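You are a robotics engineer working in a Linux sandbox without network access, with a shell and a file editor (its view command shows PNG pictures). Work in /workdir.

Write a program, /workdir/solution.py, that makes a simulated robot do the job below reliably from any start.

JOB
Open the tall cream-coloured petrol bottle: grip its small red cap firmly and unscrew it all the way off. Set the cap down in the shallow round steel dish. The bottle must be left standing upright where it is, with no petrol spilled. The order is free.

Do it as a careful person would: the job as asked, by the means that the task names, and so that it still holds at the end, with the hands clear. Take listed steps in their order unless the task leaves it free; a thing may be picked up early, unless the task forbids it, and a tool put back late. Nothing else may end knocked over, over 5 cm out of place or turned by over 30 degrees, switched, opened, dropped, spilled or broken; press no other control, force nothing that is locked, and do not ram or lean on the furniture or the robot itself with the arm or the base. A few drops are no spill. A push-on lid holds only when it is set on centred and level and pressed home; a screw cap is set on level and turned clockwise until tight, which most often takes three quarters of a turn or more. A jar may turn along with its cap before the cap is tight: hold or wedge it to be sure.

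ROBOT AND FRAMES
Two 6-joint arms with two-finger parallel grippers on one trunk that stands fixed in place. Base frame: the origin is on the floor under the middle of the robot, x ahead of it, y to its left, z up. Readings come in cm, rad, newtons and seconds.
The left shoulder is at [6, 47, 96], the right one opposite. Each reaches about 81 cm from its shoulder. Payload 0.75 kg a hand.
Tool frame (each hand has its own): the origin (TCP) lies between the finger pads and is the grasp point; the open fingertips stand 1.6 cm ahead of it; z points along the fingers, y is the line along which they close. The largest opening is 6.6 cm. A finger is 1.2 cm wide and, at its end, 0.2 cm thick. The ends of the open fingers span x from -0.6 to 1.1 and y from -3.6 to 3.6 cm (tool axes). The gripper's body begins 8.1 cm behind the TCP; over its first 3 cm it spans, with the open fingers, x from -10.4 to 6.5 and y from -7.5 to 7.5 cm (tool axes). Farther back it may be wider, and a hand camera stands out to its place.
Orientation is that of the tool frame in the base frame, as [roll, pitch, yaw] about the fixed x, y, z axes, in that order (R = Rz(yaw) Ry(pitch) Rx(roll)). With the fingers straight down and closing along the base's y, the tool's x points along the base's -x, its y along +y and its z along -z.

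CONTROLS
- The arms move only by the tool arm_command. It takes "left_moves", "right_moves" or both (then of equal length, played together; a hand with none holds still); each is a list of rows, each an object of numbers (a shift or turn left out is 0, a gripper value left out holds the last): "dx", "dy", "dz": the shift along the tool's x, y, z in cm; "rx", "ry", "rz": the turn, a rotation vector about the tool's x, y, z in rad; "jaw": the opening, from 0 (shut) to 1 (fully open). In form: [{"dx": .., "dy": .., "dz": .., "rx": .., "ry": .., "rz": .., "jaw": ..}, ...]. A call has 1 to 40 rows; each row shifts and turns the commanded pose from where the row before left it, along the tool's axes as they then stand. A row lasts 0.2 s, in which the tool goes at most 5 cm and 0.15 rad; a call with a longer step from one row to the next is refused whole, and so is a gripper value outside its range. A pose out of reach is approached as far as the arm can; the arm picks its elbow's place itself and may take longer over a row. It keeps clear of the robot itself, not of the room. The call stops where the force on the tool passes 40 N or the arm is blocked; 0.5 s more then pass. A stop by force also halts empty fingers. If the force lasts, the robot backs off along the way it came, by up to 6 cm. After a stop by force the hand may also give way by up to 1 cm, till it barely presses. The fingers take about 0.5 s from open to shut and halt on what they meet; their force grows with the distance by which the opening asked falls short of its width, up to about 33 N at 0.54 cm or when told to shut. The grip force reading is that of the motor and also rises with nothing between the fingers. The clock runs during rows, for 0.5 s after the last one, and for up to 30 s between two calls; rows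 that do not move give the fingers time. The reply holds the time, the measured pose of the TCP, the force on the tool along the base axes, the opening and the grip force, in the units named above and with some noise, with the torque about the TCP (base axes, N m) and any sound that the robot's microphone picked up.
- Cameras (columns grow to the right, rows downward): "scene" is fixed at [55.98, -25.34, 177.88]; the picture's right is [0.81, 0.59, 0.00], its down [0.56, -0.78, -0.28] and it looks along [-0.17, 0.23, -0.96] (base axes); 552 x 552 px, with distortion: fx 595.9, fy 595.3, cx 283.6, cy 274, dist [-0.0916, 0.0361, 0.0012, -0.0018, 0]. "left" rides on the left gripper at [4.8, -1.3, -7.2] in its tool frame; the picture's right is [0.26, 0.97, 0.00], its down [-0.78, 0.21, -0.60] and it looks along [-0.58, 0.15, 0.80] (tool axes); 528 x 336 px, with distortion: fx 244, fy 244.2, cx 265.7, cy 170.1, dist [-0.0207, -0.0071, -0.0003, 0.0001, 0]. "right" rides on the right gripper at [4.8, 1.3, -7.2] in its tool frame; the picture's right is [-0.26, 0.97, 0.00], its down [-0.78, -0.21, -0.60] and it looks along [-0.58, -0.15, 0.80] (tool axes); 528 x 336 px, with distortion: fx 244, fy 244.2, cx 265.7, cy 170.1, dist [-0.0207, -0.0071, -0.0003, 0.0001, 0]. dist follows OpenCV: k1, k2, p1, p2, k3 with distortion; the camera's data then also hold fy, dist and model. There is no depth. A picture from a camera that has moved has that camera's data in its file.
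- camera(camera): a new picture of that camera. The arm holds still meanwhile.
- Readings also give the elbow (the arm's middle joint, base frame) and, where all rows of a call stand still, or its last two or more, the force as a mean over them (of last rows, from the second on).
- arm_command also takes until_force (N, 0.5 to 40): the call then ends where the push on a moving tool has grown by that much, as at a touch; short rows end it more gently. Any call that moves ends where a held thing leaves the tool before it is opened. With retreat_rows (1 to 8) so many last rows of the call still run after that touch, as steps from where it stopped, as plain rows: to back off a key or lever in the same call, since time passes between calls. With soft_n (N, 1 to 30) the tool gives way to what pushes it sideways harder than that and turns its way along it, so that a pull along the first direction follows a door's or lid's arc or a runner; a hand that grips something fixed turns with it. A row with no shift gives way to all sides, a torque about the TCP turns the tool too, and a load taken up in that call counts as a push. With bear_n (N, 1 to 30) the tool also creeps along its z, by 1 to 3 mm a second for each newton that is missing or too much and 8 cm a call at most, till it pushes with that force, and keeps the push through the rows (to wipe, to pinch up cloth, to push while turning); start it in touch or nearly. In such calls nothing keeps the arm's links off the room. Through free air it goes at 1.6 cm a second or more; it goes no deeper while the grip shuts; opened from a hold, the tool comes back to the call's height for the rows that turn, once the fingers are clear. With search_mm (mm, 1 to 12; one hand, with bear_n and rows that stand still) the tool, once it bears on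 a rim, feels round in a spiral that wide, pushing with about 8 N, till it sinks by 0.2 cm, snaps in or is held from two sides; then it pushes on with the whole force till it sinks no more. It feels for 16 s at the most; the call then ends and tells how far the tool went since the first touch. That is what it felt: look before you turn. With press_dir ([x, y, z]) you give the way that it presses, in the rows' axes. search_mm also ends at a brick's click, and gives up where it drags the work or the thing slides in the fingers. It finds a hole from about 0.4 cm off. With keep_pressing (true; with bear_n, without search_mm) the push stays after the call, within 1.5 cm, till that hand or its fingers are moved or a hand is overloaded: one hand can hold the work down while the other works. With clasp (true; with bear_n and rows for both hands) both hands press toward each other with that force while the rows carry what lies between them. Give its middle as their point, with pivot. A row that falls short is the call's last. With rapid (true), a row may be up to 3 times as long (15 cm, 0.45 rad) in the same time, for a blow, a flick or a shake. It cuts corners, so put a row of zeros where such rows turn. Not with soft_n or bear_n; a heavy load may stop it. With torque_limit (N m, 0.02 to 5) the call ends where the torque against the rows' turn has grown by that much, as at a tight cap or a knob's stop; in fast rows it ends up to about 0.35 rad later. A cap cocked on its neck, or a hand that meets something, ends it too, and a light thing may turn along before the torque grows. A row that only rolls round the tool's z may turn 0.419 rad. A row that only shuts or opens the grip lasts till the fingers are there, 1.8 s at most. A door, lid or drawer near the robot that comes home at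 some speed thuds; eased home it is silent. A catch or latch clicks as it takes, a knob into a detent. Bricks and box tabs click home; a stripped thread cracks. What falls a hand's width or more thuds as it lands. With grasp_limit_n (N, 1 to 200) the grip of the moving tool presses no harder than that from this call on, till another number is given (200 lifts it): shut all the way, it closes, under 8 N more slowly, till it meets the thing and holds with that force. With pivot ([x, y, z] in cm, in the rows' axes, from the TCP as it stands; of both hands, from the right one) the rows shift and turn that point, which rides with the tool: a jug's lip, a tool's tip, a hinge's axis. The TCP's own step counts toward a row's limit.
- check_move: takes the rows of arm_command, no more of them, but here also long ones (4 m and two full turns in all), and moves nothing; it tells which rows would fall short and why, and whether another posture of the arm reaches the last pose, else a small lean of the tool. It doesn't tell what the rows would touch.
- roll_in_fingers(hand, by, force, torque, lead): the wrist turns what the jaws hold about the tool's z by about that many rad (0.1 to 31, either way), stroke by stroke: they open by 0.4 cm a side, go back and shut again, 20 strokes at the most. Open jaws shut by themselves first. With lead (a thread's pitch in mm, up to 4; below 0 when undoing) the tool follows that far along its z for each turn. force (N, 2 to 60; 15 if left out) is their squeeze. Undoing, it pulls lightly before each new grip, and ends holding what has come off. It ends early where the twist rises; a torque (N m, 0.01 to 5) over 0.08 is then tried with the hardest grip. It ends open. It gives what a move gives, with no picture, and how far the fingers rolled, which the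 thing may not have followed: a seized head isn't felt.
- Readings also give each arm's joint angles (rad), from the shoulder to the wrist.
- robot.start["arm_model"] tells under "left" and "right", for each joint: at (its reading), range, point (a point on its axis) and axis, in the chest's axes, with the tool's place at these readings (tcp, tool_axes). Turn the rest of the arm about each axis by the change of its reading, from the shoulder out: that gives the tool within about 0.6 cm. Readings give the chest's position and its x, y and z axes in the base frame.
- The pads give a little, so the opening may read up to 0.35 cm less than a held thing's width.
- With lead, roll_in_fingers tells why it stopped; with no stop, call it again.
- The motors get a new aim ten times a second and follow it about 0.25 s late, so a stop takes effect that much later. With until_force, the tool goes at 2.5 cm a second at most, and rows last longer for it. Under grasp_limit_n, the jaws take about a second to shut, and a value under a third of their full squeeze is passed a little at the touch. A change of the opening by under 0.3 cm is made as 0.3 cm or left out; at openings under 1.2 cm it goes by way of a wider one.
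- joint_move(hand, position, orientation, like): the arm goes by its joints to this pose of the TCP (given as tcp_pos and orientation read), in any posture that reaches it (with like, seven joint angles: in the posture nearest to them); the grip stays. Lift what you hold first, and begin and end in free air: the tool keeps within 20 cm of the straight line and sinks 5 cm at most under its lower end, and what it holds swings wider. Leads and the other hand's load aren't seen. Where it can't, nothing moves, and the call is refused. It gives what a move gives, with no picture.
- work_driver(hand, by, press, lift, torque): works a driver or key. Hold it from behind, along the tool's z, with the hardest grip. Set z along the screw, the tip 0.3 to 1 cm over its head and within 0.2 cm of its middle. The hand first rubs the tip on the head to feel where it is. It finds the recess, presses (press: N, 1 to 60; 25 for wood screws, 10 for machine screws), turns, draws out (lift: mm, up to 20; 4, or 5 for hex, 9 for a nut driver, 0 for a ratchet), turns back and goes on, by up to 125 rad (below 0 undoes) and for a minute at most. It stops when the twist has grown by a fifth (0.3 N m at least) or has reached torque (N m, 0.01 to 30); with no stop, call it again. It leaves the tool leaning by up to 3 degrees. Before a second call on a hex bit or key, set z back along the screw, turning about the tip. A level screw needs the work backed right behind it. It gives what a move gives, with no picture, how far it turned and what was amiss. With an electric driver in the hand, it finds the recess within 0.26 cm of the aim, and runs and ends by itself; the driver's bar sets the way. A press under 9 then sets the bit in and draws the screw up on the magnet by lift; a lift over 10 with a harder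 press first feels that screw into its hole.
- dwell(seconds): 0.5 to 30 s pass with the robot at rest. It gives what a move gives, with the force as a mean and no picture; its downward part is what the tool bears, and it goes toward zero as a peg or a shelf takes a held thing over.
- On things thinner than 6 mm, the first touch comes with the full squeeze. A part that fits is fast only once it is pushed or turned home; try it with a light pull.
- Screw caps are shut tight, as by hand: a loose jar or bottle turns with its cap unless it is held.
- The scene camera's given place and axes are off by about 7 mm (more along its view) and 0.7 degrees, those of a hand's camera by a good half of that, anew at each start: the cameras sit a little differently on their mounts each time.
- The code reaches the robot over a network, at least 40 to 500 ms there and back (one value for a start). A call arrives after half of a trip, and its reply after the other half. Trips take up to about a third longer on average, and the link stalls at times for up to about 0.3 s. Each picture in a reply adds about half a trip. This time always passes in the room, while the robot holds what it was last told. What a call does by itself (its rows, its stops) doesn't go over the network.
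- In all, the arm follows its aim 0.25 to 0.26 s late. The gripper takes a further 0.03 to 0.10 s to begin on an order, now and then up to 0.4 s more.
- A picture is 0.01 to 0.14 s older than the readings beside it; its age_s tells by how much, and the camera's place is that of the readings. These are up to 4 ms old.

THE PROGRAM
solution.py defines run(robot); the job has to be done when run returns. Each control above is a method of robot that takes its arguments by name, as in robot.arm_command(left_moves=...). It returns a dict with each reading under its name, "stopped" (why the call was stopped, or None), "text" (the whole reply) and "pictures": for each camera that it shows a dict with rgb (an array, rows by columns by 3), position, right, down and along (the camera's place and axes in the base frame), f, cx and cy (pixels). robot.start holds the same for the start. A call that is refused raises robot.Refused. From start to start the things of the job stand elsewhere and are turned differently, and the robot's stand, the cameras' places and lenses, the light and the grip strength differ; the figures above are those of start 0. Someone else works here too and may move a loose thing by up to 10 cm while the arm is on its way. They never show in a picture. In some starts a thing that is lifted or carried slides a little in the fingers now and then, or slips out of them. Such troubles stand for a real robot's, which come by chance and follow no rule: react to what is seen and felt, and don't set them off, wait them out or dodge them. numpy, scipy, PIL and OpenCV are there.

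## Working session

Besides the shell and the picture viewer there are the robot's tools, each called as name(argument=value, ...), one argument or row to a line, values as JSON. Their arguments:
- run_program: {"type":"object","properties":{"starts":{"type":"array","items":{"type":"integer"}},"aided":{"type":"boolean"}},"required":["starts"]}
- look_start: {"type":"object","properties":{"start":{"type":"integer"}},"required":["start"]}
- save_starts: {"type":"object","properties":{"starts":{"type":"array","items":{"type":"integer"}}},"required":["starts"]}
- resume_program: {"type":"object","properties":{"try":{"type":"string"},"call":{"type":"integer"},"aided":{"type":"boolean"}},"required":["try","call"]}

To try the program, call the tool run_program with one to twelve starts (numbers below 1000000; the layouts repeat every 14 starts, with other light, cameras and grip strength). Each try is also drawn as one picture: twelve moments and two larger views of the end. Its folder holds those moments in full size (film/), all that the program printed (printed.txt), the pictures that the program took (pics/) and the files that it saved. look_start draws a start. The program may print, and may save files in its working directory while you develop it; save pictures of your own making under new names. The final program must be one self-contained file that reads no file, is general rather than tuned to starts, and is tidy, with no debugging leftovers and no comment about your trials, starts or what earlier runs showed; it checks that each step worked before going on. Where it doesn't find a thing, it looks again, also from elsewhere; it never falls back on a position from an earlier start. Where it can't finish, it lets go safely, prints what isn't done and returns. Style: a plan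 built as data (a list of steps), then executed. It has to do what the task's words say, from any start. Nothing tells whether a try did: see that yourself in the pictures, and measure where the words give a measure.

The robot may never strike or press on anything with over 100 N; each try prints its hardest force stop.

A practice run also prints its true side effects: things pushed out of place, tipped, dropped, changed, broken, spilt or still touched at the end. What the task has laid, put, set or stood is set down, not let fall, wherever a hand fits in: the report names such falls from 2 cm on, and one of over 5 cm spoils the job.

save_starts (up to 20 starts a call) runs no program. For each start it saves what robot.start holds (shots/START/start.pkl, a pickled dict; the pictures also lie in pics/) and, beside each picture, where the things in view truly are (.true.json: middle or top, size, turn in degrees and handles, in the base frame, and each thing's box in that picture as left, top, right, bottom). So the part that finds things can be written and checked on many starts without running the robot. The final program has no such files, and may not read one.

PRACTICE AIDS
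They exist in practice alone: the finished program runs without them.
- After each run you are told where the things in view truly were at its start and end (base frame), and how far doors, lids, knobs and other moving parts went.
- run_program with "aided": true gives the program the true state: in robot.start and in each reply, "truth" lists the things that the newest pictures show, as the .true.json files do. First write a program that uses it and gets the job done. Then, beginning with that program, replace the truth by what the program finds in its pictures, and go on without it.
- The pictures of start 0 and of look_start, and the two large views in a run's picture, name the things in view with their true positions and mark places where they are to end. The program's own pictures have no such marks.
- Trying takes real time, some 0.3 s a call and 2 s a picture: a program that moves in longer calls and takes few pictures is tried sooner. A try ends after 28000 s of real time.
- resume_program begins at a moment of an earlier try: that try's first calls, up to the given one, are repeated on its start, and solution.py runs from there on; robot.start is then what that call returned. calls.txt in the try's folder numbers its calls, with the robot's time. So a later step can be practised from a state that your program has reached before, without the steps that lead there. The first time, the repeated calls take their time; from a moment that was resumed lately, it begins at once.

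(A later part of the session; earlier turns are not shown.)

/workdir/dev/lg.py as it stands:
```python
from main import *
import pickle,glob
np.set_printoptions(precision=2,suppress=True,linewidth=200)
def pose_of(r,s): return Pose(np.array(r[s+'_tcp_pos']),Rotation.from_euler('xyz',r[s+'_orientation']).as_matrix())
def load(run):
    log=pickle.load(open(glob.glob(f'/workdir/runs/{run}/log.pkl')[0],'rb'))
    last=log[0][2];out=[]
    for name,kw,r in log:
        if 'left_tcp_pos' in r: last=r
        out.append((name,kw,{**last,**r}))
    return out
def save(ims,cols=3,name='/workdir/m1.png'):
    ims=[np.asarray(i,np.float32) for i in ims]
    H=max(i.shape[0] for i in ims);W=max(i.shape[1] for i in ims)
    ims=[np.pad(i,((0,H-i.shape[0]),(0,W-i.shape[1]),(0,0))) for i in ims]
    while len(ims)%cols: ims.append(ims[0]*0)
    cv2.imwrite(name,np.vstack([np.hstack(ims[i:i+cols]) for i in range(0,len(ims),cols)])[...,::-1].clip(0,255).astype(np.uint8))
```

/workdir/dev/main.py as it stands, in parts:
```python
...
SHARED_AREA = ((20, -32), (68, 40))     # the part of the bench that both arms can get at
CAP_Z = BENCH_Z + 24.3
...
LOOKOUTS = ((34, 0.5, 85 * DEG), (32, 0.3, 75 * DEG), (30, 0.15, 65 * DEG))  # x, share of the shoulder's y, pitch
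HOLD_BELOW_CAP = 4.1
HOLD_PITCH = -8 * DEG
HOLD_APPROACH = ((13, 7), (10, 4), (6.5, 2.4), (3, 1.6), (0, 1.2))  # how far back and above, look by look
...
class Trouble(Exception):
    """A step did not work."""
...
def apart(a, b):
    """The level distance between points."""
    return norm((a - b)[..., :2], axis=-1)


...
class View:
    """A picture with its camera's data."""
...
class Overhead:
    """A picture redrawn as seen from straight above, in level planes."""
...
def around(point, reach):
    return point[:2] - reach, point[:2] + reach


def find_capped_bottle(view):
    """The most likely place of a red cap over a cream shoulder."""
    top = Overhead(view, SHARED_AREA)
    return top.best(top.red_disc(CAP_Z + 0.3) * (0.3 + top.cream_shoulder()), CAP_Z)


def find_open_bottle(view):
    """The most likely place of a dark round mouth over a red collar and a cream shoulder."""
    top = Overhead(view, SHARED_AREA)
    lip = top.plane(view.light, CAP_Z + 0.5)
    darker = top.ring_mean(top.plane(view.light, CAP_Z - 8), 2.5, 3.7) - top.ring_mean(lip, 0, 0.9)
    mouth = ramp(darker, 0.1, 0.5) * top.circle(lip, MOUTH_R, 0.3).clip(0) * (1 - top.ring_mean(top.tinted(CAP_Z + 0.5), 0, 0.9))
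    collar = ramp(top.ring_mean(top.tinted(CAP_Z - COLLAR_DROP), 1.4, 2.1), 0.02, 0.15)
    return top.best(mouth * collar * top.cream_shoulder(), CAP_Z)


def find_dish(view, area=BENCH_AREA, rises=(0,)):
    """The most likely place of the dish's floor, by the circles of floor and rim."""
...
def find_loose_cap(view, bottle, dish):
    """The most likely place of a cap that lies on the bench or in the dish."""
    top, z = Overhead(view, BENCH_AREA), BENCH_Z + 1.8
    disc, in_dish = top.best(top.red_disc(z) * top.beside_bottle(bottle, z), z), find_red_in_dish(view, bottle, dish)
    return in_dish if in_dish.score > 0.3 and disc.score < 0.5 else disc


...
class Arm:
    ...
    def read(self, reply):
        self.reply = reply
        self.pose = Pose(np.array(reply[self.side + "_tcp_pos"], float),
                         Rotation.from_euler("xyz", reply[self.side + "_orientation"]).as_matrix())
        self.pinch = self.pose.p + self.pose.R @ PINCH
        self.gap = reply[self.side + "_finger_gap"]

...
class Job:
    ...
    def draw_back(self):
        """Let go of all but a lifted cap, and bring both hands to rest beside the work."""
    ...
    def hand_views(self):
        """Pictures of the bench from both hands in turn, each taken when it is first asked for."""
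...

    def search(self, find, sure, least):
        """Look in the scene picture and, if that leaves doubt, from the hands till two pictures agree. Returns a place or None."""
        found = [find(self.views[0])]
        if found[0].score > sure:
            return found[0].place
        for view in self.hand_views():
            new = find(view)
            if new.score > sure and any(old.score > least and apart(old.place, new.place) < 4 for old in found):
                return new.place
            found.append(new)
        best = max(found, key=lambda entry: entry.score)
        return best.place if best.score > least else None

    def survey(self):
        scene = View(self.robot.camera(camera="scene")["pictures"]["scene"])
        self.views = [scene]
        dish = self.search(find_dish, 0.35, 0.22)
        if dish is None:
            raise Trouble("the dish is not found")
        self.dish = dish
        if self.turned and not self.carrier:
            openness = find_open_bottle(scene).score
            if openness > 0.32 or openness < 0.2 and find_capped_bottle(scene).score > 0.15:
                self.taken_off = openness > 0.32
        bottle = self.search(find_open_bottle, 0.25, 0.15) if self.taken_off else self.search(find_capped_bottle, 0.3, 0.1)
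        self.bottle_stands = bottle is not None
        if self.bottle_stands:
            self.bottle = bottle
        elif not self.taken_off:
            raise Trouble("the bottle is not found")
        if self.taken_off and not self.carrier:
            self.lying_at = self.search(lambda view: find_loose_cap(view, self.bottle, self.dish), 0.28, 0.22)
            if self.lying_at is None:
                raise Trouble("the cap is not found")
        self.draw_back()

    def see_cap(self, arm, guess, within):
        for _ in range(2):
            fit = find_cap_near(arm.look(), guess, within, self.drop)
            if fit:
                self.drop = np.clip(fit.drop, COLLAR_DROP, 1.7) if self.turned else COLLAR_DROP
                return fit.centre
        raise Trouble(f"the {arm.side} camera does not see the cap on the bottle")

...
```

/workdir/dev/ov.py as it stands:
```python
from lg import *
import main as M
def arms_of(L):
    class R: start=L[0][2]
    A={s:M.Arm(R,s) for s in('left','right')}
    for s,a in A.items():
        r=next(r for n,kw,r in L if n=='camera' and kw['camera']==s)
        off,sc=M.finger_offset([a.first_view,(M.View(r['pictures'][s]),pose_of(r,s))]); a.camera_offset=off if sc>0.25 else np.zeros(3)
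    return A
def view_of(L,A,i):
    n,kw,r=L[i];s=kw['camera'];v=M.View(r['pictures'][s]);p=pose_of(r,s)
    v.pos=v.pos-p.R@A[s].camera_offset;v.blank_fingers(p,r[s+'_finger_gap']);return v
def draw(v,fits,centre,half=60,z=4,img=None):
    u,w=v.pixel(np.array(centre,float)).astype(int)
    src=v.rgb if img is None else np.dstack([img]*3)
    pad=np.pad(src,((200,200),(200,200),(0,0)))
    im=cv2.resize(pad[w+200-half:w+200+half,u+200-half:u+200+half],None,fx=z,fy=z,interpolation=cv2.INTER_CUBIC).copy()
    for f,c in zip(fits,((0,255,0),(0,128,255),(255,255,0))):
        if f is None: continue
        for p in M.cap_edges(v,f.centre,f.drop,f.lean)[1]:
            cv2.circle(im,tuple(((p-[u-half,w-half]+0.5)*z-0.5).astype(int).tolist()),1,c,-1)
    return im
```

run_program(
  starts=[200,201,202,203,204,205,206,207,208,209,210,211],
)

```text
start 200: the program ran to its end; ended at 173 s after 86 calls; force stops 0; side effects: none; picture: runs/018_start200/film.png
truly, at the start (base frame, cm): petrol bottle middle [37.2, 8.0, 90.4], turned -85.0 degrees; lid middle [37.2, 8.0, 102.3], turned -85.0 degrees; screw dish middle [40.7, -13.2, 80.1], turned -158.0 degrees
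truly, at the end (base frame, cm): petrol bottle middle [37.1, 8.1, 90.4], turned -83.0 degrees; lid middle [40.3, -13.1, 80.2], turned 134.0 degrees; screw dish middle [40.4, -13.0, 80.1], turned -157.0 degrees
Done: the bottle stands open and its cap lies in the dish.

start 201: the program ran to its end; ended at 187 s after 94 calls; force stops 0; side effects: none; picture: runs/018_start201/film.png
truly, at the start (base frame, cm): petrol bottle middle [46.3, 12.5, 90.4], turned -28.0 degrees; lid middle [46.3, 12.5, 102.3], turned -28.0 degrees; screw dish middle [42.9, -13.4, 80.1], turned 122.0 degrees
truly, at the end (base frame, cm): petrol bottle middle [46.3, 12.5, 90.4], turned -27.0 degrees; lid middle [43.9, -14.5, 80.2], turned -131.0 degrees; screw dish middle [43.0, -13.6, 80.1], turned 122.0 degrees
Done: the bottle stands open and its cap lies in the dish.

start 202: the program ran to its end; ended at 203 s after 84 calls; force stops 1, the hardest at 40 N; side effects: none; picture: runs/018_start202/film.png
truly, at the start (base frame, cm): petrol bottle middle [45.1, 10.8, 90.4], turned -123.0 degrees; lid middle [45.1, 10.8, 102.3], turned -123.0 degrees; screw dish middle [40.5, -31.0, 80.1], turned -72.0 degrees
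truly, at the end (base frame, cm): petrol bottle middle [45.2, 10.7, 90.4], turned -124.0 degrees; lid middle [41.8, -31.0, 80.2], turned 152.0 degrees; screw dish middle [40.5, -31.1, 80.1], turned -73.0 degrees
Done: the bottle stands open and its cap lies in the dish.

start 203: the program ran to its end; ended at 179 s after 86 calls; force stops 0; side effects: none; picture: runs/018_start203/film.png
truly, at the start (base frame, cm): petrol bottle middle [49.1, 9.7, 90.4], turned 137.0 degrees; lid middle [49.1, 9.7, 102.3], turned 137.0 degrees; screw dish middle [50.8, -24.5, 80.1], turned 105.0 degrees
truly, at the end (base frame, cm): petrol bottle middle [49.2, 9.6, 90.4], turned 137.0 degrees; lid middle [50.6, -23.3, 80.2], turned -1.0 degrees; screw dish middle [50.6, -24.3, 80.1], turned 106.0 degrees
truly, parts that move: toolbox hasp turns from 186 (shut) to 0 (open) degrees: -0 at the start, -0 to -0 on the way, -0 at the end
Done: the bottle stands open and its cap lies in the dish.

start 204: the program ran to its end; ended at 185 s after 76 calls; force stops 0; side effects: none; picture: runs/018_start204/film.png
truly, at the start (base frame, cm): petrol bottle middle [51.2, -3.0, 90.4], turned -58.0 degrees; lid middle [51.2, -3.0, 102.3], turned -58.0 degrees; screw dish middle [49.7, -30.5, 80.1], turned 110.0 degrees
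truly, at the end (base frame, cm): petrol bottle middle [51.3, -3.0, 90.4], turned -58.0 degrees; lid middle [50.4, -29.7, 80.2], turned 169.0 degrees; screw dish middle [49.6, -30.5, 80.1], turned 111.0 degrees
Done: the bottle stands open and its cap lies in the dish.

start 205: the program ran to its end; ended at 184 s after 86 calls; force stops 1, the hardest at 40 N; side effects: none; picture: runs/018_start205/film.png
truly, at the start (base frame, cm): petrol bottle middle [32.0, 18.2, 90.4], turned 102.0 degrees; lid middle [32.0, 18.2, 102.3], turned 102.0 degrees; screw dish middle [42.3, -14.8, 80.1], turned 121.0 degrees
truly, at the end (base frame, cm): petrol bottle middle [32.0, 18.2, 90.4], turned 101.0 degrees; lid middle [43.4, -14.8, 80.2], turned 1.0 degrees; screw dish middle [42.3, -14.8, 80.1], turned 121.0 degrees
Done: the bottle stands open and its cap lies in the dish.

start 206: the program ran to its end; ended at 172 s after 86 calls; force stops 0; side effects: none; picture: runs/018_start206/film.png
truly, at the start (base frame, cm): petrol bottle middle [50.9, 9.5, 90.4], turned -54.0 degrees; lid middle [50.9, 9.5, 102.3], turned -54.0 degrees; screw dish middle [55.6, -16.1, 80.1], turned 36.0 degrees
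truly, at the end (base frame, cm): petrol bottle middle [51.0, 9.4, 90.4], turned -53.0 degrees; lid middle [55.9, -16.0, 80.2], turned -163.0 degrees; screw dish middle [55.6, -16.2, 80.1], turned 35.0 degrees
Done: the bottle stands open and its cap lies in the dish.

start 207: the program ran to its end; ended at 226 s after 116 calls; force stops 0; side effects: none; picture: runs/018_start207/film.png
truly, at the start (base frame, cm): petrol bottle middle [44.9, 15.4, 90.4], turned -80.0 degrees; lid middle [44.9, 15.4, 102.3], turned -80.0 degrees; screw dish middle [36.1, -11.5, 80.1], turned 7.0 degrees
truly, at the end (base frame, cm): petrol bottle middle [45.0, 15.4, 90.4], turned -80.0 degrees; lid middle [35.9, -11.8, 80.2], turned 180.0 degrees; screw dish middle [35.9, -11.5, 80.1], turned 7.0 degrees
Done: the bottle stands open and its cap lies in the dish.

start 208: the program ran to its end; ended at 201 s after 90 calls; force stops 1, the hardest at 40 N; side effects: none; picture: runs/018_start208/film.png
truly, at the start (base frame, cm): petrol bottle middle [46.8, 13.7, 90.4], turned 37.0 degrees; lid middle [46.8, 13.7, 102.3], turned 37.0 degrees; screw dish middle [42.7, -7.6, 80.1], turned -131.0 degrees
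truly, at the end (base frame, cm): petrol bottle middle [46.8, 13.8, 90.4], turned 38.0 degrees; lid middle [42.3, -7.8, 80.2], turned -40.0 degrees; screw dish middle [42.7, -7.7, 80.1], turned -131.0 degrees
Done: the bottle stands open and its cap lies in the dish.

start 209: the program ran to its end; ended at 194 s after 92 calls; force stops 0; side effects: none; picture: runs/018_start209/film.png
truly, at the start (base frame, cm): petrol bottle middle [46.3, 5.9, 90.4], turned -92.0 degrees; lid middle [46.3, 5.9, 102.3], turned -92.0 degrees; screw dish middle [43.8, -16.9, 80.1], turned 125.0 degrees
truly, at the end (base frame, cm): petrol bottle middle [46.5, 6.0, 90.4], turned -92.0 degrees; lid middle [45.6, -18.1, 80.2], turned -169.0 degrees; screw dish middle [43.8, -17.0, 80.1], turned 125.0 degrees
truly, parts that move: toolbox hasp turns from 186 (shut) to 0 (open) degrees: -0 at the start, -0 to -0 on the way, -0 at the end
Done: the bottle stands open and its cap lies in the dish.

start 210: the program ran to its end; ended at 206 s after 85 calls; force stops 0; side effects: none; picture: runs/018_start210/film.png
truly, at the start (base frame, cm): petrol bottle middle [53.7, 0.6, 90.4], turned 119.0 degrees; lid middle [53.7, 0.6, 102.3], turned 119.0 degrees; screw dish middle [51.8, -16.5, 80.1], turned -106.0 degrees
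truly, at the end (base frame, cm): petrol bottle middle [53.8, 0.5, 90.4], turned 119.0 degrees; lid middle [51.4, -17.3, 80.2], turned 48.0 degrees; screw dish middle [51.8, -16.5, 80.1], turned -106.0 degrees
truly, parts that move: toolbox hasp turns from 186 (shut) to 0 (open) degrees: -0 at the start, -0 to -0 on the way, -0 at the end
Done: the bottle stands open and its cap lies in the dish.

start 211: the program ran to its end; ended at 164 s after 75 calls; force stops 0; side effects: none; picture: runs/018_start211/film.png
truly, at the start (base frame, cm): petrol bottle middle [44.2, -2.9, 90.4], turned -13.0 degrees; lid middle [44.2, -2.9, 102.3], turned -13.0 degrees; screw dish middle [40.9, -25.0, 80.1], turned 109.0 degrees
truly, at the end (base frame, cm): petrol bottle middle [44.3, -3.1, 90.4], turned -12.0 degrees; lid middle [40.3, -23.1, 80.2], turned -174.0 degrees; screw dish middle [40.7, -24.6, 80.1], turned 110.0 degrees
Done: the bottle stands open and its cap lies in the dish.
```

run_program(
  starts=[212,213,214,215,216,217,218,219,220,221,222,223],
)

```text
start 212: the program ran to its end; ended at 233 s after 106 calls; force stops 0; side effects: none; picture: runs/019_start212/film.png
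truly, at the start (base frame, cm): petrol bottle middle [36.0, 21.6, 90.4], turned 153.0 degrees; lid middle [36.0, 21.6, 102.3], turned 153.0 degrees; screw dish middle [51.2, -1.5, 80.1], turned 12.0 degrees
truly, at the end (base frame, cm): petrol bottle middle [36.2, 21.5, 90.4], turned 154.0 degrees; lid middle [51.3, -3.1, 80.2], turned 84.0 degrees; screw dish middle [51.2, -1.6, 80.1], turned 12.0 degrees
Done: the bottle stands open and its cap lies in the dish.

start 213: the program ran to its end; ended at 203 s after 86 calls; force stops 0; side effects: none; picture: runs/019_start213/film.png
truly, at the start (base frame, cm): petrol bottle middle [41.4, 3.7, 90.4], turned -102.0 degrees; lid middle [41.4, 3.7, 102.3], turned -102.0 degrees; screw dish middle [39.2, -13.0, 80.1], turned 0.0 degrees
truly, at the end (base frame, cm): petrol bottle middle [41.5, 3.7, 90.4], turned -101.0 degrees; lid middle [39.9, -14.5, 80.2], turned -141.0 degrees; screw dish middle [39.6, -13.4, 80.1], turned -1.0 degrees
Done: the bottle stands open and its cap lies in the dish.

start 214: the program ran to its end; ended at 193 s after 94 calls; force stops 0; side effects: none; picture: runs/019_start214/film.png
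truly, at the start (base frame, cm): petrol bottle middle [37.2, 8.0, 90.4], turned -85.0 degrees; lid middle [37.2, 8.0, 102.3], turned -85.0 degrees; screw dish middle [40.7, -13.2, 80.1], turned -158.0 degrees
truly, at the end (base frame, cm): petrol bottle middle [37.2, 8.0, 90.4], turned -84.0 degrees; lid middle [41.2, -12.0, 80.2], turned 131.0 degrees; screw dish middle [40.3, -12.9, 80.1], turned -157.0 degrees
Done: the bottle stands open and its cap lies in the dish.

start 215: the program ran to its end; ended at 169 s after 84 calls; force stops 0; side effects: none; picture: runs/019_start215/film.png
truly, at the start (base frame, cm): petrol bottle middle [46.3, 12.5, 90.4], turned -28.0 degrees; lid middle [46.3, 12.5, 102.3], turned -28.0 degrees; screw dish middle [42.9, -13.4, 80.1], turned 122.0 degrees
truly, at the end (base frame, cm): petrol bottle middle [46.5, 12.4, 90.4], turned -26.0 degrees; lid middle [45.0, -14.7, 80.2], turned -133.0 degrees; screw dish middle [43.2, -13.7, 80.1], turned 121.0 degrees
Done: the bottle stands open and its cap lies in the dish.

start 216: the program ran to its end; ended at 167 s after 79 calls; force stops 0; side effects: none; picture: runs/019_start216/film.png
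truly, at the start (base frame, cm): petrol bottle middle [45.1, 10.8, 90.4], turned -123.0 degrees; lid middle [45.1, 10.8, 102.3], turned -123.0 degrees; screw dish middle [40.5, -31.0, 80.1], turned -72.0 degrees
truly, at the end (base frame, cm): petrol bottle middle [45.2, 10.7, 90.4], turned -122.0 degrees; lid middle [41.4, -30.9, 80.2], turned 85.0 degrees; screw dish middle [40.5, -31.1, 80.1], turned -73.0 degrees
Done: the bottle stands open and its cap lies in the dish.

start 217: the program ran to its end; ended at 199 s after 83 calls; force stops 0; side effects: none; picture: runs/019_start217/film.png
truly, at the start (base frame, cm): petrol bottle middle [49.1, 9.7, 90.4], turned 137.0 degrees; lid middle [49.1, 9.7, 102.3], turned 137.0 degrees; screw dish middle [50.8, -24.5, 80.1], turned 105.0 degrees
truly, at the end (base frame, cm): petrol bottle middle [49.2, 9.6, 90.4], turned 137.0 degrees; lid middle [50.3, -22.7, 80.2], turned 21.0 degrees; screw dish middle [50.6, -24.2, 80.1], turned 106.0 degrees
truly, parts that move: toolbox hasp turns from 186 (shut) to 0 (open) degrees: -0 at the start, -0 to -0 on the way, -0 at the end
Done: the bottle stands open and its cap lies in the dish.

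start 218: the program ran to its end; ended at 158 s after 76 calls; force stops 0; side effects: none; picture: runs/019_start218/film.png
truly, at the start (base frame, cm): petrol bottle middle [51.2, -3.0, 90.4], turned -57.0 degrees; lid middle [51.2, -3.0, 102.3], turned -58.0 degrees; screw dish middle [49.7, -30.5, 80.1], turned 110.0 degrees
truly, at the end (base frame, cm): petrol bottle middle [51.3, -3.0, 90.4], turned -57.0 degrees; lid middle [50.6, -29.5, 80.2], turned 165.0 degrees; screw dish middle [49.6, -30.0, 80.1], turned 113.0 degrees
Done: the bottle stands open and its cap lies in the dish.

start 219: the program ran to its end; ended at 191 s after 90 calls; force stops 1, the hardest at 40 N; side effects: none; picture: runs/019_start219/film.png
truly, at the start (base frame, cm): petrol bottle middle [32.0, 18.2, 90.4], turned 102.0 degrees; lid middle [32.0, 18.2, 102.3], turned 102.0 degrees; screw dish middle [42.3, -14.8, 80.1], turned 121.0 degrees
truly, at the end (base frame, cm): petrol bottle middle [32.1, 18.1, 90.4], turned 101.0 degrees; lid middle [41.7, -15.2, 80.2], turned -1.0 degrees; screw dish middle [42.3, -14.9, 80.1], turned 121.0 degrees
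Done: the bottle stands open and its cap lies in the dish.

start 220: the program ran to its end; ended at 196 s after 100 calls; force stops 0; side effects: none; picture: runs/019_start220/film.png
truly, at the start (base frame, cm): petrol bottle middle [50.9, 9.5, 90.4], turned -54.0 degrees; lid middle [50.9, 9.5, 102.3], turned -54.0 degrees; screw dish middle [55.6, -16.1, 80.1], turned 36.0 degrees
truly, at the end (base frame, cm): petrol bottle middle [51.1, 9.4, 90.4], turned -52.0 degrees; lid middle [56.4, -15.9, 80.2], turned -164.0 degrees; screw dish middle [55.7, -16.4, 80.1], turned 35.0 degrees
Done: the bottle stands open and its cap lies in the dish.

start 221: the program ran to its end; ended at 194 s after 93 calls; force stops 0; side effects: none; picture: runs/019_start221/film.png
truly, at the start (base frame, cm): petrol bottle middle [44.9, 15.4, 90.4], turned -80.0 degrees; lid middle [44.9, 15.4, 102.3], turned -80.0 degrees; screw dish middle [36.1, -11.5, 80.1], turned 7.0 degrees
truly, at the end (base frame, cm): petrol bottle middle [45.1, 15.4, 90.4], turned -80.0 degrees; lid middle [37.8, -10.6, 80.2], turned -153.0 degrees; screw dish middle [35.8, -11.4, 80.1], turned 8.0 degrees
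Done: the bottle stands open and its cap lies in the dish.

start 222: the program ran to its end; ended at 208 s after 101 calls; force stops 1, the hardest at 40 N; side effects: none; picture: runs/019_start222/film.png
truly, at the start (base frame, cm): petrol bottle middle [46.8, 13.7, 90.4], turned 37.0 degrees; lid middle [46.8, 13.7, 102.3], turned 37.0 degrees; screw dish middle [42.7, -7.6, 80.1], turned -131.0 degrees
truly, at the end (base frame, cm): petrol bottle middle [46.8, 13.6, 90.4], turned 38.0 degrees; lid middle [42.4, -7.7, 80.2], turned -50.0 degrees; screw dish middle [42.6, -7.7, 80.1], turned -132.0 degrees
Done: the bottle stands open and its cap lies in the dish.

start 223: the program ran to its end; ended at 197 s after 88 calls; force stops 0; side effects: none; picture: runs/019_start223/film.png
truly, at the start (base frame, cm): petrol bottle middle [46.3, 5.9, 90.4], turned -92.0 degrees; lid middle [46.3, 5.9, 102.3], turned -92.0 degrees; screw dish middle [43.8, -16.9, 80.1], turned 125.0 degrees
truly, at the end (base frame, cm): petrol bottle middle [46.4, 6.0, 90.4], turned -90.0 degrees; lid middle [45.1, -17.8, 80.2], turned 177.0 degrees; screw dish middle [43.9, -17.1, 80.1], turned 125.0 degrees
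Done: the bottle stands open and its cap lies in the dish.
```

```bash
cd /workdir/runs && for d in 018_* 019_*; do grep -B4 -A2 STOP $d/trace.txt | cut -c1-150 | sed "s/^/$d /"; done; cat > /workdir/dev/t29.py <<'EOF'
import re,glob,os,sys
for d in sorted(sum((glob.glob('/workdir/runs/'+p+'*') for p in sys.argv[1:]),[])):
    T=open(d+'/trace.txt').read()
    sc=lambda n:[float(x) for x in re.findall(n+r' \(\[.*?\], ([\d.]+)\)',T)]
    caps=re.findall(r'find_cap_near \(.*\], ([\d.]+), ([\d.]+)\)',T)
    print(os.path.basename(d),'fing',sc('finger_offset'),'dish',sc('find_dish'),'capd',sc('find_capped_bottle'),'open',sc('find_open_bottle')[:1],'loose',sc('find_loose_cap'),
      'minS %.1f minQ %.2f'%(min(float(c[0]) for c in caps),min(float(c[1]) for c in caps)),'none',T.count('find_cap_near None'),'neck',re.findall(r'bare_neck (\S+)',T),re.findall(r'lift_cap True turned (\d+)',T),T.count('TROUBLE'))
EOF
python /workdir/dev/t29.py 018 019
```

```text
018_start202     find_cap_near ([ 45.06  10.94 102.61], 1.41, [-0.01 -0.03 -0.  ], 5.88, 0.95)
018_start202     close_in miss [-0.09  0.02 -0.06] lag [ 0.26 -0.08 -0.14]
018_start202       #43 t=114.0 r n=3 p=[45.07, 10.98, 102.93] F=34 gap=3.16 
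018_start202       #44 t=119.6 r n=24 p=[45.13, 11.07, 102.63] F=37 gap=3.16 
018_start202       #45 t=121.2 r n=5 p=[45.23, 11.17, 102.63] F=32 gap=3.16 STOP stopped in row 5 (right hand): the force on the tool passed its limit at 40 N (the
018_start202       #46 t=122.4 r n=2 p=[45.21, 11.16, 102.63] F=33 gap=3.16 
018_start202     lift_cap False turned 272
018_start205     find_cap_near ([ 32.82  17.49 102.85], 1.40, [-0.02 -0.01 -0.  ], 5.85, 0.96)
018_start205     close_in miss [-0.12  0.04  0.03] lag [ 0.49  0.11 -0.38]
018_start205       #44 t=104.8 r n=3 p=[32.85, 17.59, 103.26] F=17 gap=3.17 
018_start205       #45 t=110.2 r n=24 p=[31.94, 17.98, 103.3] F=36 gap=3.17 
018_start205       #46 t=111.9 r n=5 p=[32.02, 17.98, 103.29] F=22 gap=3.17 STOP stopped in row 5 (right hand): the force on the tool passed its limit at 40 N (the
018_start205       #47 t=112.9 r n=2 p=[32.11, 18.08, 103.31] F=27 gap=3.17 
018_start205     lift_cap False turned 272
018_start208     find_cap_near ([ 46.75  13.95 102.18], 1.47, [-0.    0.05  0.  ], 5.99, 0.98)
018_start208     close_in miss [-0.13 -0.05  0.12] lag [ 0.38 -0.06 -0.21]
018_start208       #48 t=120.0 r n=3 p=[46.56, 13.93, 102.53] F=6 gap=3.11 
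018_start208       #49 t=124.5 r n=19 p=[46.97, 13.92, 102.71] F=35 gap=3.07 
018_start208       #50 t=126.4 r n=5 p=[46.96, 13.96, 102.74] F=2 gap=3.07 STOP stopped in row 5 (right hand): the force on the tool passed its limit at 40 N (the 
018_start208       #51 t=127.5 r n=2 p=[47.14, 14.12, 102.72] F=23 gap=3.07 
018_start208     lift_cap False turned 260
019_start219     find_cap_near ([ 32.99  17.41 102.84], 1.40, [-0.02 -0.    0.  ], 5.77, 0.96)
019_start219     close_in miss [ 0.01  0.06 -0.03] lag [ 0.3  -0.12  0.98]
019_start219       #42 t=100.0 r n=3 p=[33.01, 17.43, 103.3] F=32 gap=3.17 
019_start219       #43 t=105.4 r n=24 p=[32.18, 17.87, 103.33] F=34 gap=3.17 
019_start219       #44 t=107.5 r n=5 p=[32.22, 17.85, 103.32] F=21 gap=3.17 STOP stopped in row 5 (right hand): the force on the tool passed its limit at 40 N (the
019_start219       #45 t=108.7 r n=3 p=[32.43, 18.04, 103.36] F=31 gap=3.17 
019_start219     lift_cap False turned 272
019_start222     find_cap_near ([ 46.69  13.78 102.24], 1.44, [-0.01  0.03  0.  ], 5.93, 0.98)
019_start222     close_in miss [-0.04  0.03  0.03] lag [ 0.22  0.09 -0.1 ]
019_start222       #53 t=122.5 r n=3 p=[46.66, 13.78, 102.68] F=7 gap=3.13 
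019_start222       #54 t=126.3 r n=16 p=[46.92, 13.72, 102.82] F=34 gap=3.13 
019_start222       #55 t=128.1 r n=5 p=[46.95, 13.79, 102.85] F=8 gap=3.1 STOP stopped in row 5 (right hand): the force on the tool passed its limit at 40 N (the r
019_start222       #56 t=129.1 r n=2 p=[47.08, 13.91, 102.84] F=29 gap=3.1 
019_start222     lift_cap False turned 264
018_start200 fing [0.89, 0.73] dish [0.77, 0.42, 0.28, 0.78, 0.78] capd [0.21, 0.11, 0.21, 0.64, 0.3] open [0.64] loose [0.81] minS 5.0 minQ 0.68 none 0 neck ['1.96', '2.80'] ['272'] 0
018_start201 fing [0.86, 0.84] dish [0.68, 0.38, 0.33, 0.69, 0.69, 0.51, 0.56] capd [0.56] open [0.49] loose [0.03, 0.95, 0.95] minS 5.5 minQ 0.77 none 0 neck ['2.40', '2.72'] ['300'] 0
018_start202 fing [0.74, 0.73] dish [0.71, 0.33, 0.26, 0.72, 0.72] capd [0.7] open [0.49] loose [0.89] minS 5.1 minQ 0.73 none 0 neck ['2.80', '2.80'] ['340'] 0
018_start203 fing [0.82, 0.69] dish [0.7, 0.33, 0.34, 0.7, 0.7, 0.38, 0.55] capd [0.63] open [0.44] loose [0.08, 0.94, 0.9] minS 4.8 minQ 0.74 none 0 neck ['2.60', '2.92'] ['280'] 0
018_start204 fing [0.79, 0.71] dish [0.8, 0.35, 0.21, 0.79, 0.79] capd [0.98] open [0.57] loose [0.95] minS 5.2 minQ 0.72 none 0 neck ['1.88', '2.84'] ['264'] 0
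018_start205 fing [0.78, 0.78] dish [0.79, 0.34, 0.24, 0.78, 0.78] capd [1.09] open [0.74] loose [0.94] minS 5.0 minQ 0.69 none 0 neck ['2.92', '2.88'] ['340'] 0
018_start206 fing [0.85, 0.85] dish [0.73, 0.39, 0.26, 0.72, 0.72] capd [0.87] open [0.71] loose [0.92] minS 5.2 minQ 0.78 none 0 neck ['2.44', '2.88'] ['288'] 0
018_start207 fing [0.76, 0.69] dish [0.68, 0.37, 0.3, 0.69, 0.69, 0.45, 0.33, 0.1, 0.04, 0.07, 0.01] capd [0.26, 0.08, 0.08, 0.59, 0.04, 0.97] open [0.5] loose [0.1, 0.6, 0.23, 0.07, 0.06, 0.06, 0.1] minS 4.2 minQ 0.55 none 0 neck ['2.12', '2.60'] ['288'] 0
018_start208 fing [0.78, 0.75] dish [0.67, 0.4, 0.35, 0.65, 0.65] capd [1.04] open [0.62] loose [0.94] minS 5.2 minQ 0.80 none 0 neck ['2.48', '2.48'] ['312'] 0
018_start209 fing [0.7, 0.75] dish [0.54, 0.3, 0.23, 0.55, 0.55] capd [0.97] open [0.34] loose [0.95] minS 5.1 minQ 0.74 none 0 neck ['2.44', '2.92'] ['340'] 0
018_start210 fing [0.73, 0.67] dish [0.72, 0.37, 0.3, 0.71, 0.71] capd [1.14] open [0.68] loose [0.94] minS 5.2 minQ 0.68 none 0 neck ['2.60', '2.92'] ['340'] 0
018_start211 fing [0.7, 0.74] dish [0.75, 0.32, 0.2, 0.74, 0.74] capd [1.04] open [0.76] loose [0.93] minS 5.0 minQ 0.72 none 0 neck ['1.76', '2.76'] ['272'] 0
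019_start212 fing [0.76, 0.78] dish [0.76, 0.32, 0.21, 0.76, 0.76] capd [0.57] open [0.53] loose [0.8] minS 5.4 minQ 0.74 none 0 neck ['2.48', '2.88'] ['280'] 0
019_start213 fing [0.83, 0.76] dish [0.75, 0.41, 0.28, 0.73, 0.73] capd [0.97] open [0.65] loose [0.88] minS 5.4 minQ 0.70 none 0 neck ['1.80', '2.88'] ['340'] 0
019_start214 fing [0.84, 0.73] dish [0.77, 0.36, 0.26, 0.78, 0.78, 0.39, 0.47] capd [0.18, 0.15, 0.33, 0.47, 0.16, 0.47] open [0.58] loose [0.12, 0.86, 0.93] minS 5.0 minQ 0.76 none 0 neck ['2.16', '2.88'] ['272'] 0
019_start215 fing [0.86, 0.76] dish [0.71, 0.34, 0.27, 0.74, 0.74] capd [1.06] open [0.72] loose [0.86] minS 5.0 minQ 0.78 none 0 neck ['1.84', '2.80'] ['280'] 0
019_start216 fing [0.69, 0.51] dish [0.72, 0.3, 0.19, 0.74, 0.74] capd [0.8] open [0.43] loose [0.87] minS 4.4 minQ 0.64 none 0 neck ['1.44', '2.92'] ['272'] 0
019_start217 fing [0.79, 0.84] dish [0.68, 0.3, 0.26, 0.69, 0.69] capd [0.99] open [0.47] loose [0.96] minS 4.9 minQ 0.68 none 0 neck ['2.48', '2.92'] ['300'] 0
019_start218 fing [0.73, 0.82] dish [0.75, 0.32, 0.23, 0.76, 0.76] capd [0.76] open [0.45] loose [0.58] minS 5.5 minQ 0.72 none 0 neck ['2.16', '2.84'] ['264'] 0
019_start219 fing [0.78, 0.85] dish [0.74, 0.36, 0.31, 0.76, 0.76, 0.4, 0.46] capd [0.66] open [0.58] loose [0.16, 0.91, 0.94] minS 5.5 minQ 0.76 none 0 neck ['3.04', '3.00'] ['340'] 0
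019_start220 fing [0.8, 0.67] dish [0.84, 0.35, 0.27, 0.83, 0.83] capd [0.99] open [0.22] loose [0.92] minS 5.5 minQ 0.76 none 0 neck ['2.56', '2.88'] ['288'] 0
019_start221 fing [0.86, 0.77] dish [0.73, 0.4, 0.34, 0.75, 0.75, 0.49, 0.41] capd [0.7] open [0.5] loose [0.19, 0.89, 1.69] minS 4.8 minQ 0.77 none 0 neck ['1.80', '2.56'] ['288'] 0
019_start222 fing [0.76, 0.74] dish [0.68, 0.38, 0.36, 0.68, 0.68, 0.51, 0.4] capd [0.66] open [0.51] loose [0.05, 0.86, 0.92] minS 5.1 minQ 0.71 none 0 neck ['2.72', '2.64'] ['308'] 0
019_start223 fing [0.57, 0.74] dish [0.62, 0.32, 0.24, 0.64, 0.64] capd [0.9] open [0.41] loose [0.78] minS 5.5 minQ 0.73 none 0 neck ['2.64', '2.88'] ['340'] 0
```

```bash
cd /workdir/runs && for d in 018_start200 018_start207 019_start214; do echo $d; grep -E "find_capped|pic (scene|left|right)|STEP hold" $d/trace.txt | sed '/STEP hold/q' | cut -c1-120; done; grep -E "open_bottle|capped" 019_start220/trace.txt; cd ../dev; cat > t30.py <<'EOF'
from ov import *
ims=[]
for run in ('018_start200','018_start207','019_start214'):
    L=load(run);A=arms_of(L);k=0
    for i,(n,kw,r) in enumerate(L):
        if n!='camera': continue
        if kw['camera']=='scene': v=View(r['pictures']['scene']);k=1
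        elif k: v=view_of(L,A,i);k+=1
        else: continue
        f=find_capped_bottle(v);im=draw(v,[],f.place,half=55,z=2)
        cv2.putText(im,'%.2f'%f.score,(3,15),0,0.5,(0,255,0));ims.append(im)
        if k==5: break
save(ims,5)
EOF
python t30.py
```

```text
018_start200
      #2 pic right 
      #4 pic left 
      #5 pic scene 
    find_capped_bottle ([ 36.75   6.5  102.3 ], 0.21)
      #7 pic right 
    find_capped_bottle ([ 58.   -15.75 102.3 ], 0.11)
      #9 pic right 
    find_capped_bottle ([ 58.75 -29.25 102.3 ], 0.21)
      #11 pic right 
    find_capped_bottle ([ 54.75 -23.75 102.3 ], 0.64)
      #14 pic left 
    find_capped_bottle ([ 36.25   6.5  102.3 ], 0.30)
STEP hold the bottle | cap on the bottle
018_start207
      #2 pic right 
      #4 pic left 
      #5 pic scene 
    find_capped_bottle ([ 45.    15.75 102.3 ], 0.26)
      #7 pic right 
    find_capped_bottle ([ 55.5 -23.  102.3], 0.08)
      #9 pic right 
    find_capped_bottle ([ 52.5 -17.  102.3], 0.08)
      #11 pic right 
    find_capped_bottle ([ 51.25  17.25 102.3 ], 0.59)
      #14 pic left 
    find_capped_bottle ([ 49.5  17.5 102.3], 0.04)
      #16 pic left 
    find_capped_bottle ([ 41.75  16.   102.3 ], 0.97)
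STEP hold the bottle | cap on the bottle
019_start214
      #2 pic right 
      #4 pic left 
      #5 pic scene 
    find_capped_bottle ([ 36.75   7.75 102.3 ], 0.18)
      #7 pic right 
    find_capped_bottle ([ 58.  -16.  102.3], 0.15)
      #9 pic right 
    find_capped_bottle ([ 57.75 -31.5  102.3 ], 0.33)
      #11 pic right 
    find_capped_bottle ([ 40.75  11.25 102.3 ], 0.47)
      #14 pic left 
    find_capped_bottle ([ 36.25   6.75 102.3 ], 0.16)
      #16 pic left 
    find_capped_bottle ([ 36.    7.5 102.3], 0.47)
STEP hold the bottle | cap on the bottle
    find_capped_bottle ([ 50.    10.25 102.3 ], 0.99)
    find_open_bottle ([ 50.   10.  102.3], 0.22)
    find_open_bottle ([ 50.   10.  102.3], 0.22)
    find_open_bottle ([ 41.25  -2.5  102.3 ], 0.04)
    find_open_bottle ([ 41.25  -2.75 102.3 ], 0.02)
    find_open_bottle ([ 38.75 -12.75 102.3 ], 0.14)
    find_open_bottle ([ 41.    3.5 102.3], 0.06)
    find_open_bottle ([ 40.75   0.   102.3 ], 0.11)
    find_open_bottle ([ 39.5   8.5 102.3], 0.04)
```

View /workdir/m1.png

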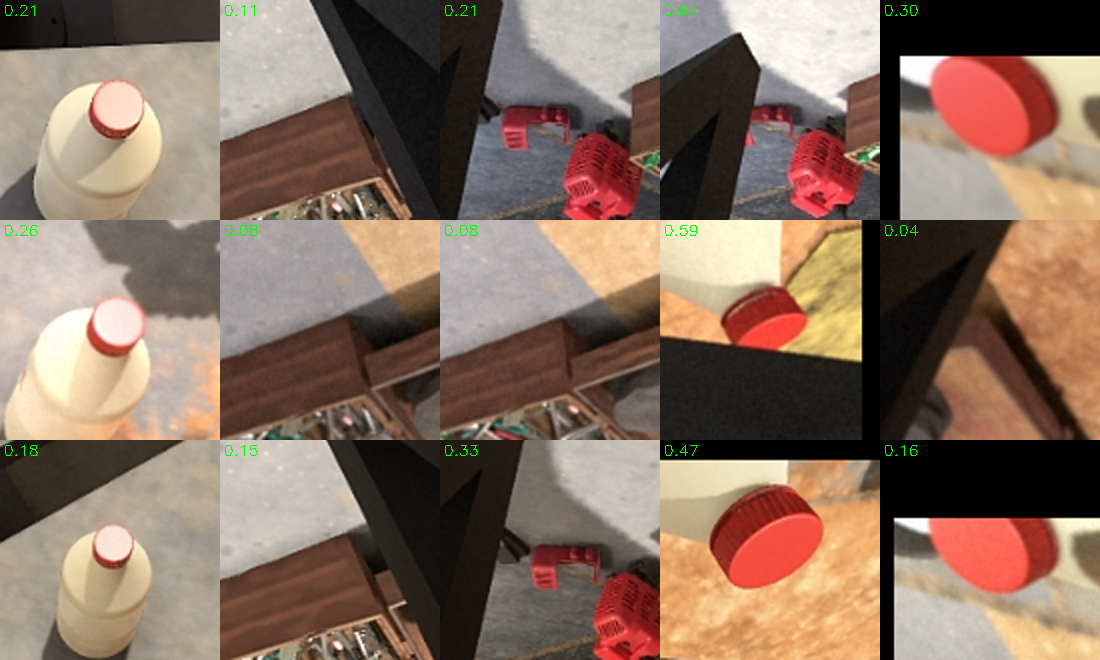

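```bash
cd /workdir/dev && cat > t31.py <<'EOF'
from ov import *
import os,json
from multiprocessing import Pool
LAY = [(53.7, .6), (44.2, -2.9), (36, 21.6), (41.4, 3.7), (37.2, 8), (46.3, 12.5), (45.1, 10.8), (49.1, 9.7), (51.2, -3), (32, 18.2), (50.9, 9.5), (44.9, 15.4), (46.8, 13.7), (46.3, 5.9)]
def get(d):
    if 'shots' in d:
        k=int(os.path.basename(d));return d[9:],k,pickle.load(open(d+'/start.pkl','rb'))['pictures']['scene'],None
    k=int(d.split('start')[1]);L=load(os.path.basename(d))
    S=[r['pictures']['scene'] for n,kw,r in L if n=='camera' and kw['camera']=='scene']
    done='Done' in open(d+'/printed.txt').read()
    return os.path.basename(d),k,S[0],S[-1] if done else None
ds=sorted(glob.glob('/workdir/runs/01[0-46-9]*')+glob.glob('/workdir/runs/02*')+glob.glob('/workdir/shots/*'))
with Pool(2) as p: D=p.map(get,[d for d in ds if 'shots' in d or os.path.exists(d+'/log.pkl')])
pickle.dump([(n,np.array([*LAY[k%14],CAP_Z]),a,b) for n,k,a,b in D],open('/tmp/scenes.pkl','wb'))
print(len(D))
EOF
python t31.py; cat > t32.py <<'EOF'
from ov import *
import main as M
from multiprocessing import Pool
D=pickle.load(open('/tmp/scenes.pkl','rb'))
class Top(M.Overhead):
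    def best(s,score,z):
        near=np.hypot(s.x-B[0],s.y-B[1])<3.5
        return super().best(score*near,z),super().best(score*~(np.hypot(s.x-B[0],s.y-B[1])<6),z)
M.Overhead=Top
def one(i):
    global B
    n,B,a,b=D[i];va=View(a);o=[n,M.find_capped_bottle(va),M.find_open_bottle(va)]
    if b is not None: vb=View(b);o+=[M.find_open_bottle(vb),M.find_capped_bottle(vb)]
    return o
with Pool(2) as p: O=p.map(one,range(len(D)))
R=[o for o in O if 'shots' not in o[0]];S=[o for o in O if 'shots' in o[0]];E=[o for o in O if len(o)>3]
def show(t,X,k,j,rev):
    print(t,*['%s:%.2f/%.2f'%(o[0].replace('start',''),o[k][0].score,o[k][1].score) for o in sorted(X,key=lambda o:o[k][j].score,reverse=rev)[:10]],'\n')
show('capped true low',R,1,0,False);show('capped false high',R+S,1,1,True);show('shots true low',S,1,0,False)
show('open true low',E,3,0,False);show('open false high',E,3,1,True)
show('open score on capped bottle',R+S,2,0,True);show('capped score on open bottle',E,4,0,True)
EOF
python t32.py
```

```text
184
capped true low 010_14:0.16/0.01 011_14:0.16/0.01 019_214:0.18/0.00 011_44:0.19/0.04 018_200:0.21/0.03 018_207:0.26/0.02 011_22:0.32/0.03 013_47:0.35/0.01 014_47:0.35/0.01 010_9:0.37/0.02 

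capped false high 011_21:1.00/0.15 shots/21:1.00/0.14 shots/16:0.97/0.14 011_16:0.87/0.13 shots/72:0.95/0.10 shots/23:1.01/0.10 019_223:0.90/0.09 shots/39:0.98/0.08 018_209:0.97/0.08 011_23:0.92/0.07 

shots true low shots/14:0.17/0.01 shots/44:0.20/0.03 shots/22:0.30/0.01 shots/47:0.37/0.01 shots/27:0.38/0.01 shots/54:0.41/0.01 shots/26:0.44/0.02 shots/5:0.47/0.01 shots/71:0.55/0.02 shots/8:0.59/0.00 

open true low 019_220:0.22/0.04 017_57:0.24/0.08 011_44:0.24/0.10 011_24:0.25/0.03 016_63:0.28/0.12 018_209:0.34/0.16 017_50:0.36/0.06 016_50:0.37/0.07 011_21:0.39/0.23 010_11:0.40/0.03 

open false high 011_21:0.39/0.23 011_16:0.49/0.22 016_56:0.67/0.20 018_209:0.34/0.16 014_48:0.49/0.14 016_48:0.45/0.13 018_206:0.71/0.12 018_210:0.68/0.12 016_63:0.28/0.12 011_23:0.58/0.12 

open score on capped bottle 011_16:0.26/0.21 shots/72:0.20/0.22 010_9:0.19/0.11 012_30:0.18/0.07 016_65:0.18/0.08 011_20:0.17/0.03 019_221:0.16/0.06 019_219:0.14/0.08 013_58:0.14/0.05 shots/56:0.14/0.22 

capped score on open bottle 018_210:0.21/0.35 018_211:0.19/0.26 019_223:0.15/0.63 012_28:0.15/0.25 014_43:0.15/0.16 011_15:0.15/0.16 016_43:0.15/0.21 013_58:0.14/0.19 019_212:0.13/0.28 011_18:0.13/0.40 
```

```bash
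cd /workdir/dev && python - <<'EOF'
s=open('main.py').read()
def rep(a,b):
    global s
    assert s.count(a)==1,(s.count(a),a)
    s=s.replace(a,b)
rep('''def find_capped_bottle(view):
    """The most likely place of a red cap over a cream shoulder."""
    top = Overhead(view, SHARED_AREA)
''','''def find_capped_bottle(view, area=SHARED_AREA):
    """The most likely place of a red cap over a cream shoulder."""
    top = Overhead(view, area)
''')
rep('''def find_open_bottle(view):
    """The most likely place of a dark round mouth over a red collar and a cream shoulder."""
    top = Overhead(view, SHARED_AREA)
''','''def find_open_bottle(view, area):
    """The most likely place of a dark round mouth over a red collar and a cream shoulder."""
    top = Overhead(view, area)
''')
a=s.index('    def search(');b=s.index('    def see_cap(')
s=s[:a]+'''    def search(self, find, sure, least):
        """Look in the scene picture and, if that leaves doubt, from the hands till two pictures agree. Returns a place or None."""
        scene, by_hand = find(self.views[0]), []
        if scene.score > sure:
            return scene.place
        from_above = [scene] if scene.score > least else []
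        for view in self.hand_views():
            new = find(view)
            if new.score > CLEAR_SIGHT:
                if any(apart(old.place, new.place) < 4 for old in from_above + by_hand):
                    return new.place
                by_hand.append(new)
        found = from_above or by_hand
        return max(found, key=lambda entry: entry.score).place if found else None

    def see_if_open(self, scene):
        """After trouble, the cap may have fallen off the neck, or back onto it."""
        area = around(self.bottle, 4)
        openness = find_open_bottle(scene, area).score
        if openness > 0.32 or openness < 0.2 and find_capped_bottle(scene, area).score > 0.15:
            self.taken_off = openness > 0.32

    def survey(self):
        scene = View(self.robot.camera(camera="scene")["pictures"]["scene"])
        self.views = [scene]
        dish = self.search(find_dish, 0.35, 0.22)
        if dish is None:
            raise Trouble("the dish is not found")
        self.dish = dish
        if self.turned and not (self.carrier or self.set_down):
            self.see_if_open(scene)
        if self.taken_off:
            bottle = self.search(lambda view: find_open_bottle(view, around(self.bottle, 12)), 0.18, 0.1)
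        else:
            bottle = self.search(find_capped_bottle, 0.15, 0.05)
        self.bottle_stands = bottle is not None
        if self.bottle_stands:
            self.bottle = bottle
        elif not self.taken_off:
            raise Trouble("the bottle is not found")
        if self.taken_off and not self.carrier:
            self.lying_at = self.search(lambda view: find_loose_cap(view, self.bottle, self.dish), 0.28, 0.2)
            if self.lying_at is None:
                raise Trouble("the cap is not found")
        self.draw_back()

'''+s[b:]
rep('''HOLD_BELOW_CAP = 4.1
''','''CLEAR_SIGHT = 0.28              # the score from which a hand's picture counts in a search
HOLD_BELOW_CAP = 4.1
''')
open('main.py','w').write(s)
EOF
cat > t33.py <<'EOF'
from ov import *
import main as M
from multiprocessing import Pool
D=pickle.load(open('/tmp/scenes.pkl','rb'))
def one(i):
    n,B,a,b=D[i];va=View(a);c=M.find_capped_bottle(va);d=M.find_dish(va)
    o=[n,c.score,apart(c.place,B),d.score,M.find_open_bottle(va,around(c.place,4)).score]
    if b is not None:
        vb=View(b);f=M.find_open_bottle(vb,around(c.place,12));o+=[f.score,apart(f.place,B),M.find_capped_bottle(vb,around(c.place,4)).score]
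    return o
with Pool(2) as p: O=p.map(one,range(len(D)))
E=[o for o in O if len(o)>5]
for t,X,k,rev in (('capped',O,1,0),('err',O,2,1),('dish',[o for o in O if 'shots' not in o[0]],3,0),('open on capped',O,4,1),('open',E,5,0),('err',E,6,1),('capped on open',E,7,1)):
    print(t,*['%s:%.2f'%(o[0].replace('start',''),o[k]) for o in sorted(X,key=lambda o:o[k],reverse=rev)[:7]])
EOF
python t33.py
```

```text
capped 010_14:0.16 011_14:0.16 shots/14:0.17 019_214:0.18 011_44:0.19 shots/44:0.20 018_200:0.21
err 010_8:2.04 shots/8:2.04 019_212:2.03 019_219:2.02 012_36:1.83 shots/36:1.83 013_50:1.82
dish 011_23:0.52 017_79:0.53 016_65:0.54 018_209:0.54 011_21:0.57 011_16:0.61 011_22:0.62
open on capped 011_16:0.26 019_222:0.23 shots/72:0.20 shots/79:0.19 010_9:0.19 012_30:0.18 016_65:0.18
open 019_220:0.22 017_57:0.24 011_44:0.24 011_24:0.25 016_63:0.28 018_209:0.34 017_50:0.36
err 019_212:2.33 012_36:2.07 016_50:1.82 017_50:1.82 014_48:1.77 019_219:1.75 018_204:1.73
capped on open 018_210:0.21 018_211:0.19 019_223:0.15 012_28:0.15 014_43:0.15 011_15:0.15 016_43:0.15
```

```bash
cd /workdir/dev && cat > sc.py <<'EOF'
_SC = {1: ('drop', ['place_cap', 'travel'], 1, 0.3),
       4: ('drop', ['lift_cap', 'move'], 1, 0.0),
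       3: ('drop', ['place_cap', 'travel'], 1, 0.5),
       11: ('put', (0, 6.5)),
       13: ('drop', ['place_cap', 'travel'], 1, 0.3),
       5: ('bottle', (7, -7)),
       6: ('dish', (7, 7)),
       0: ('drop', ['put_down'], 3, 0.0),
       }
EOF
cat main.py rec.py meddle.py sc.py > ../solution.py
```

```text
(no output)
```

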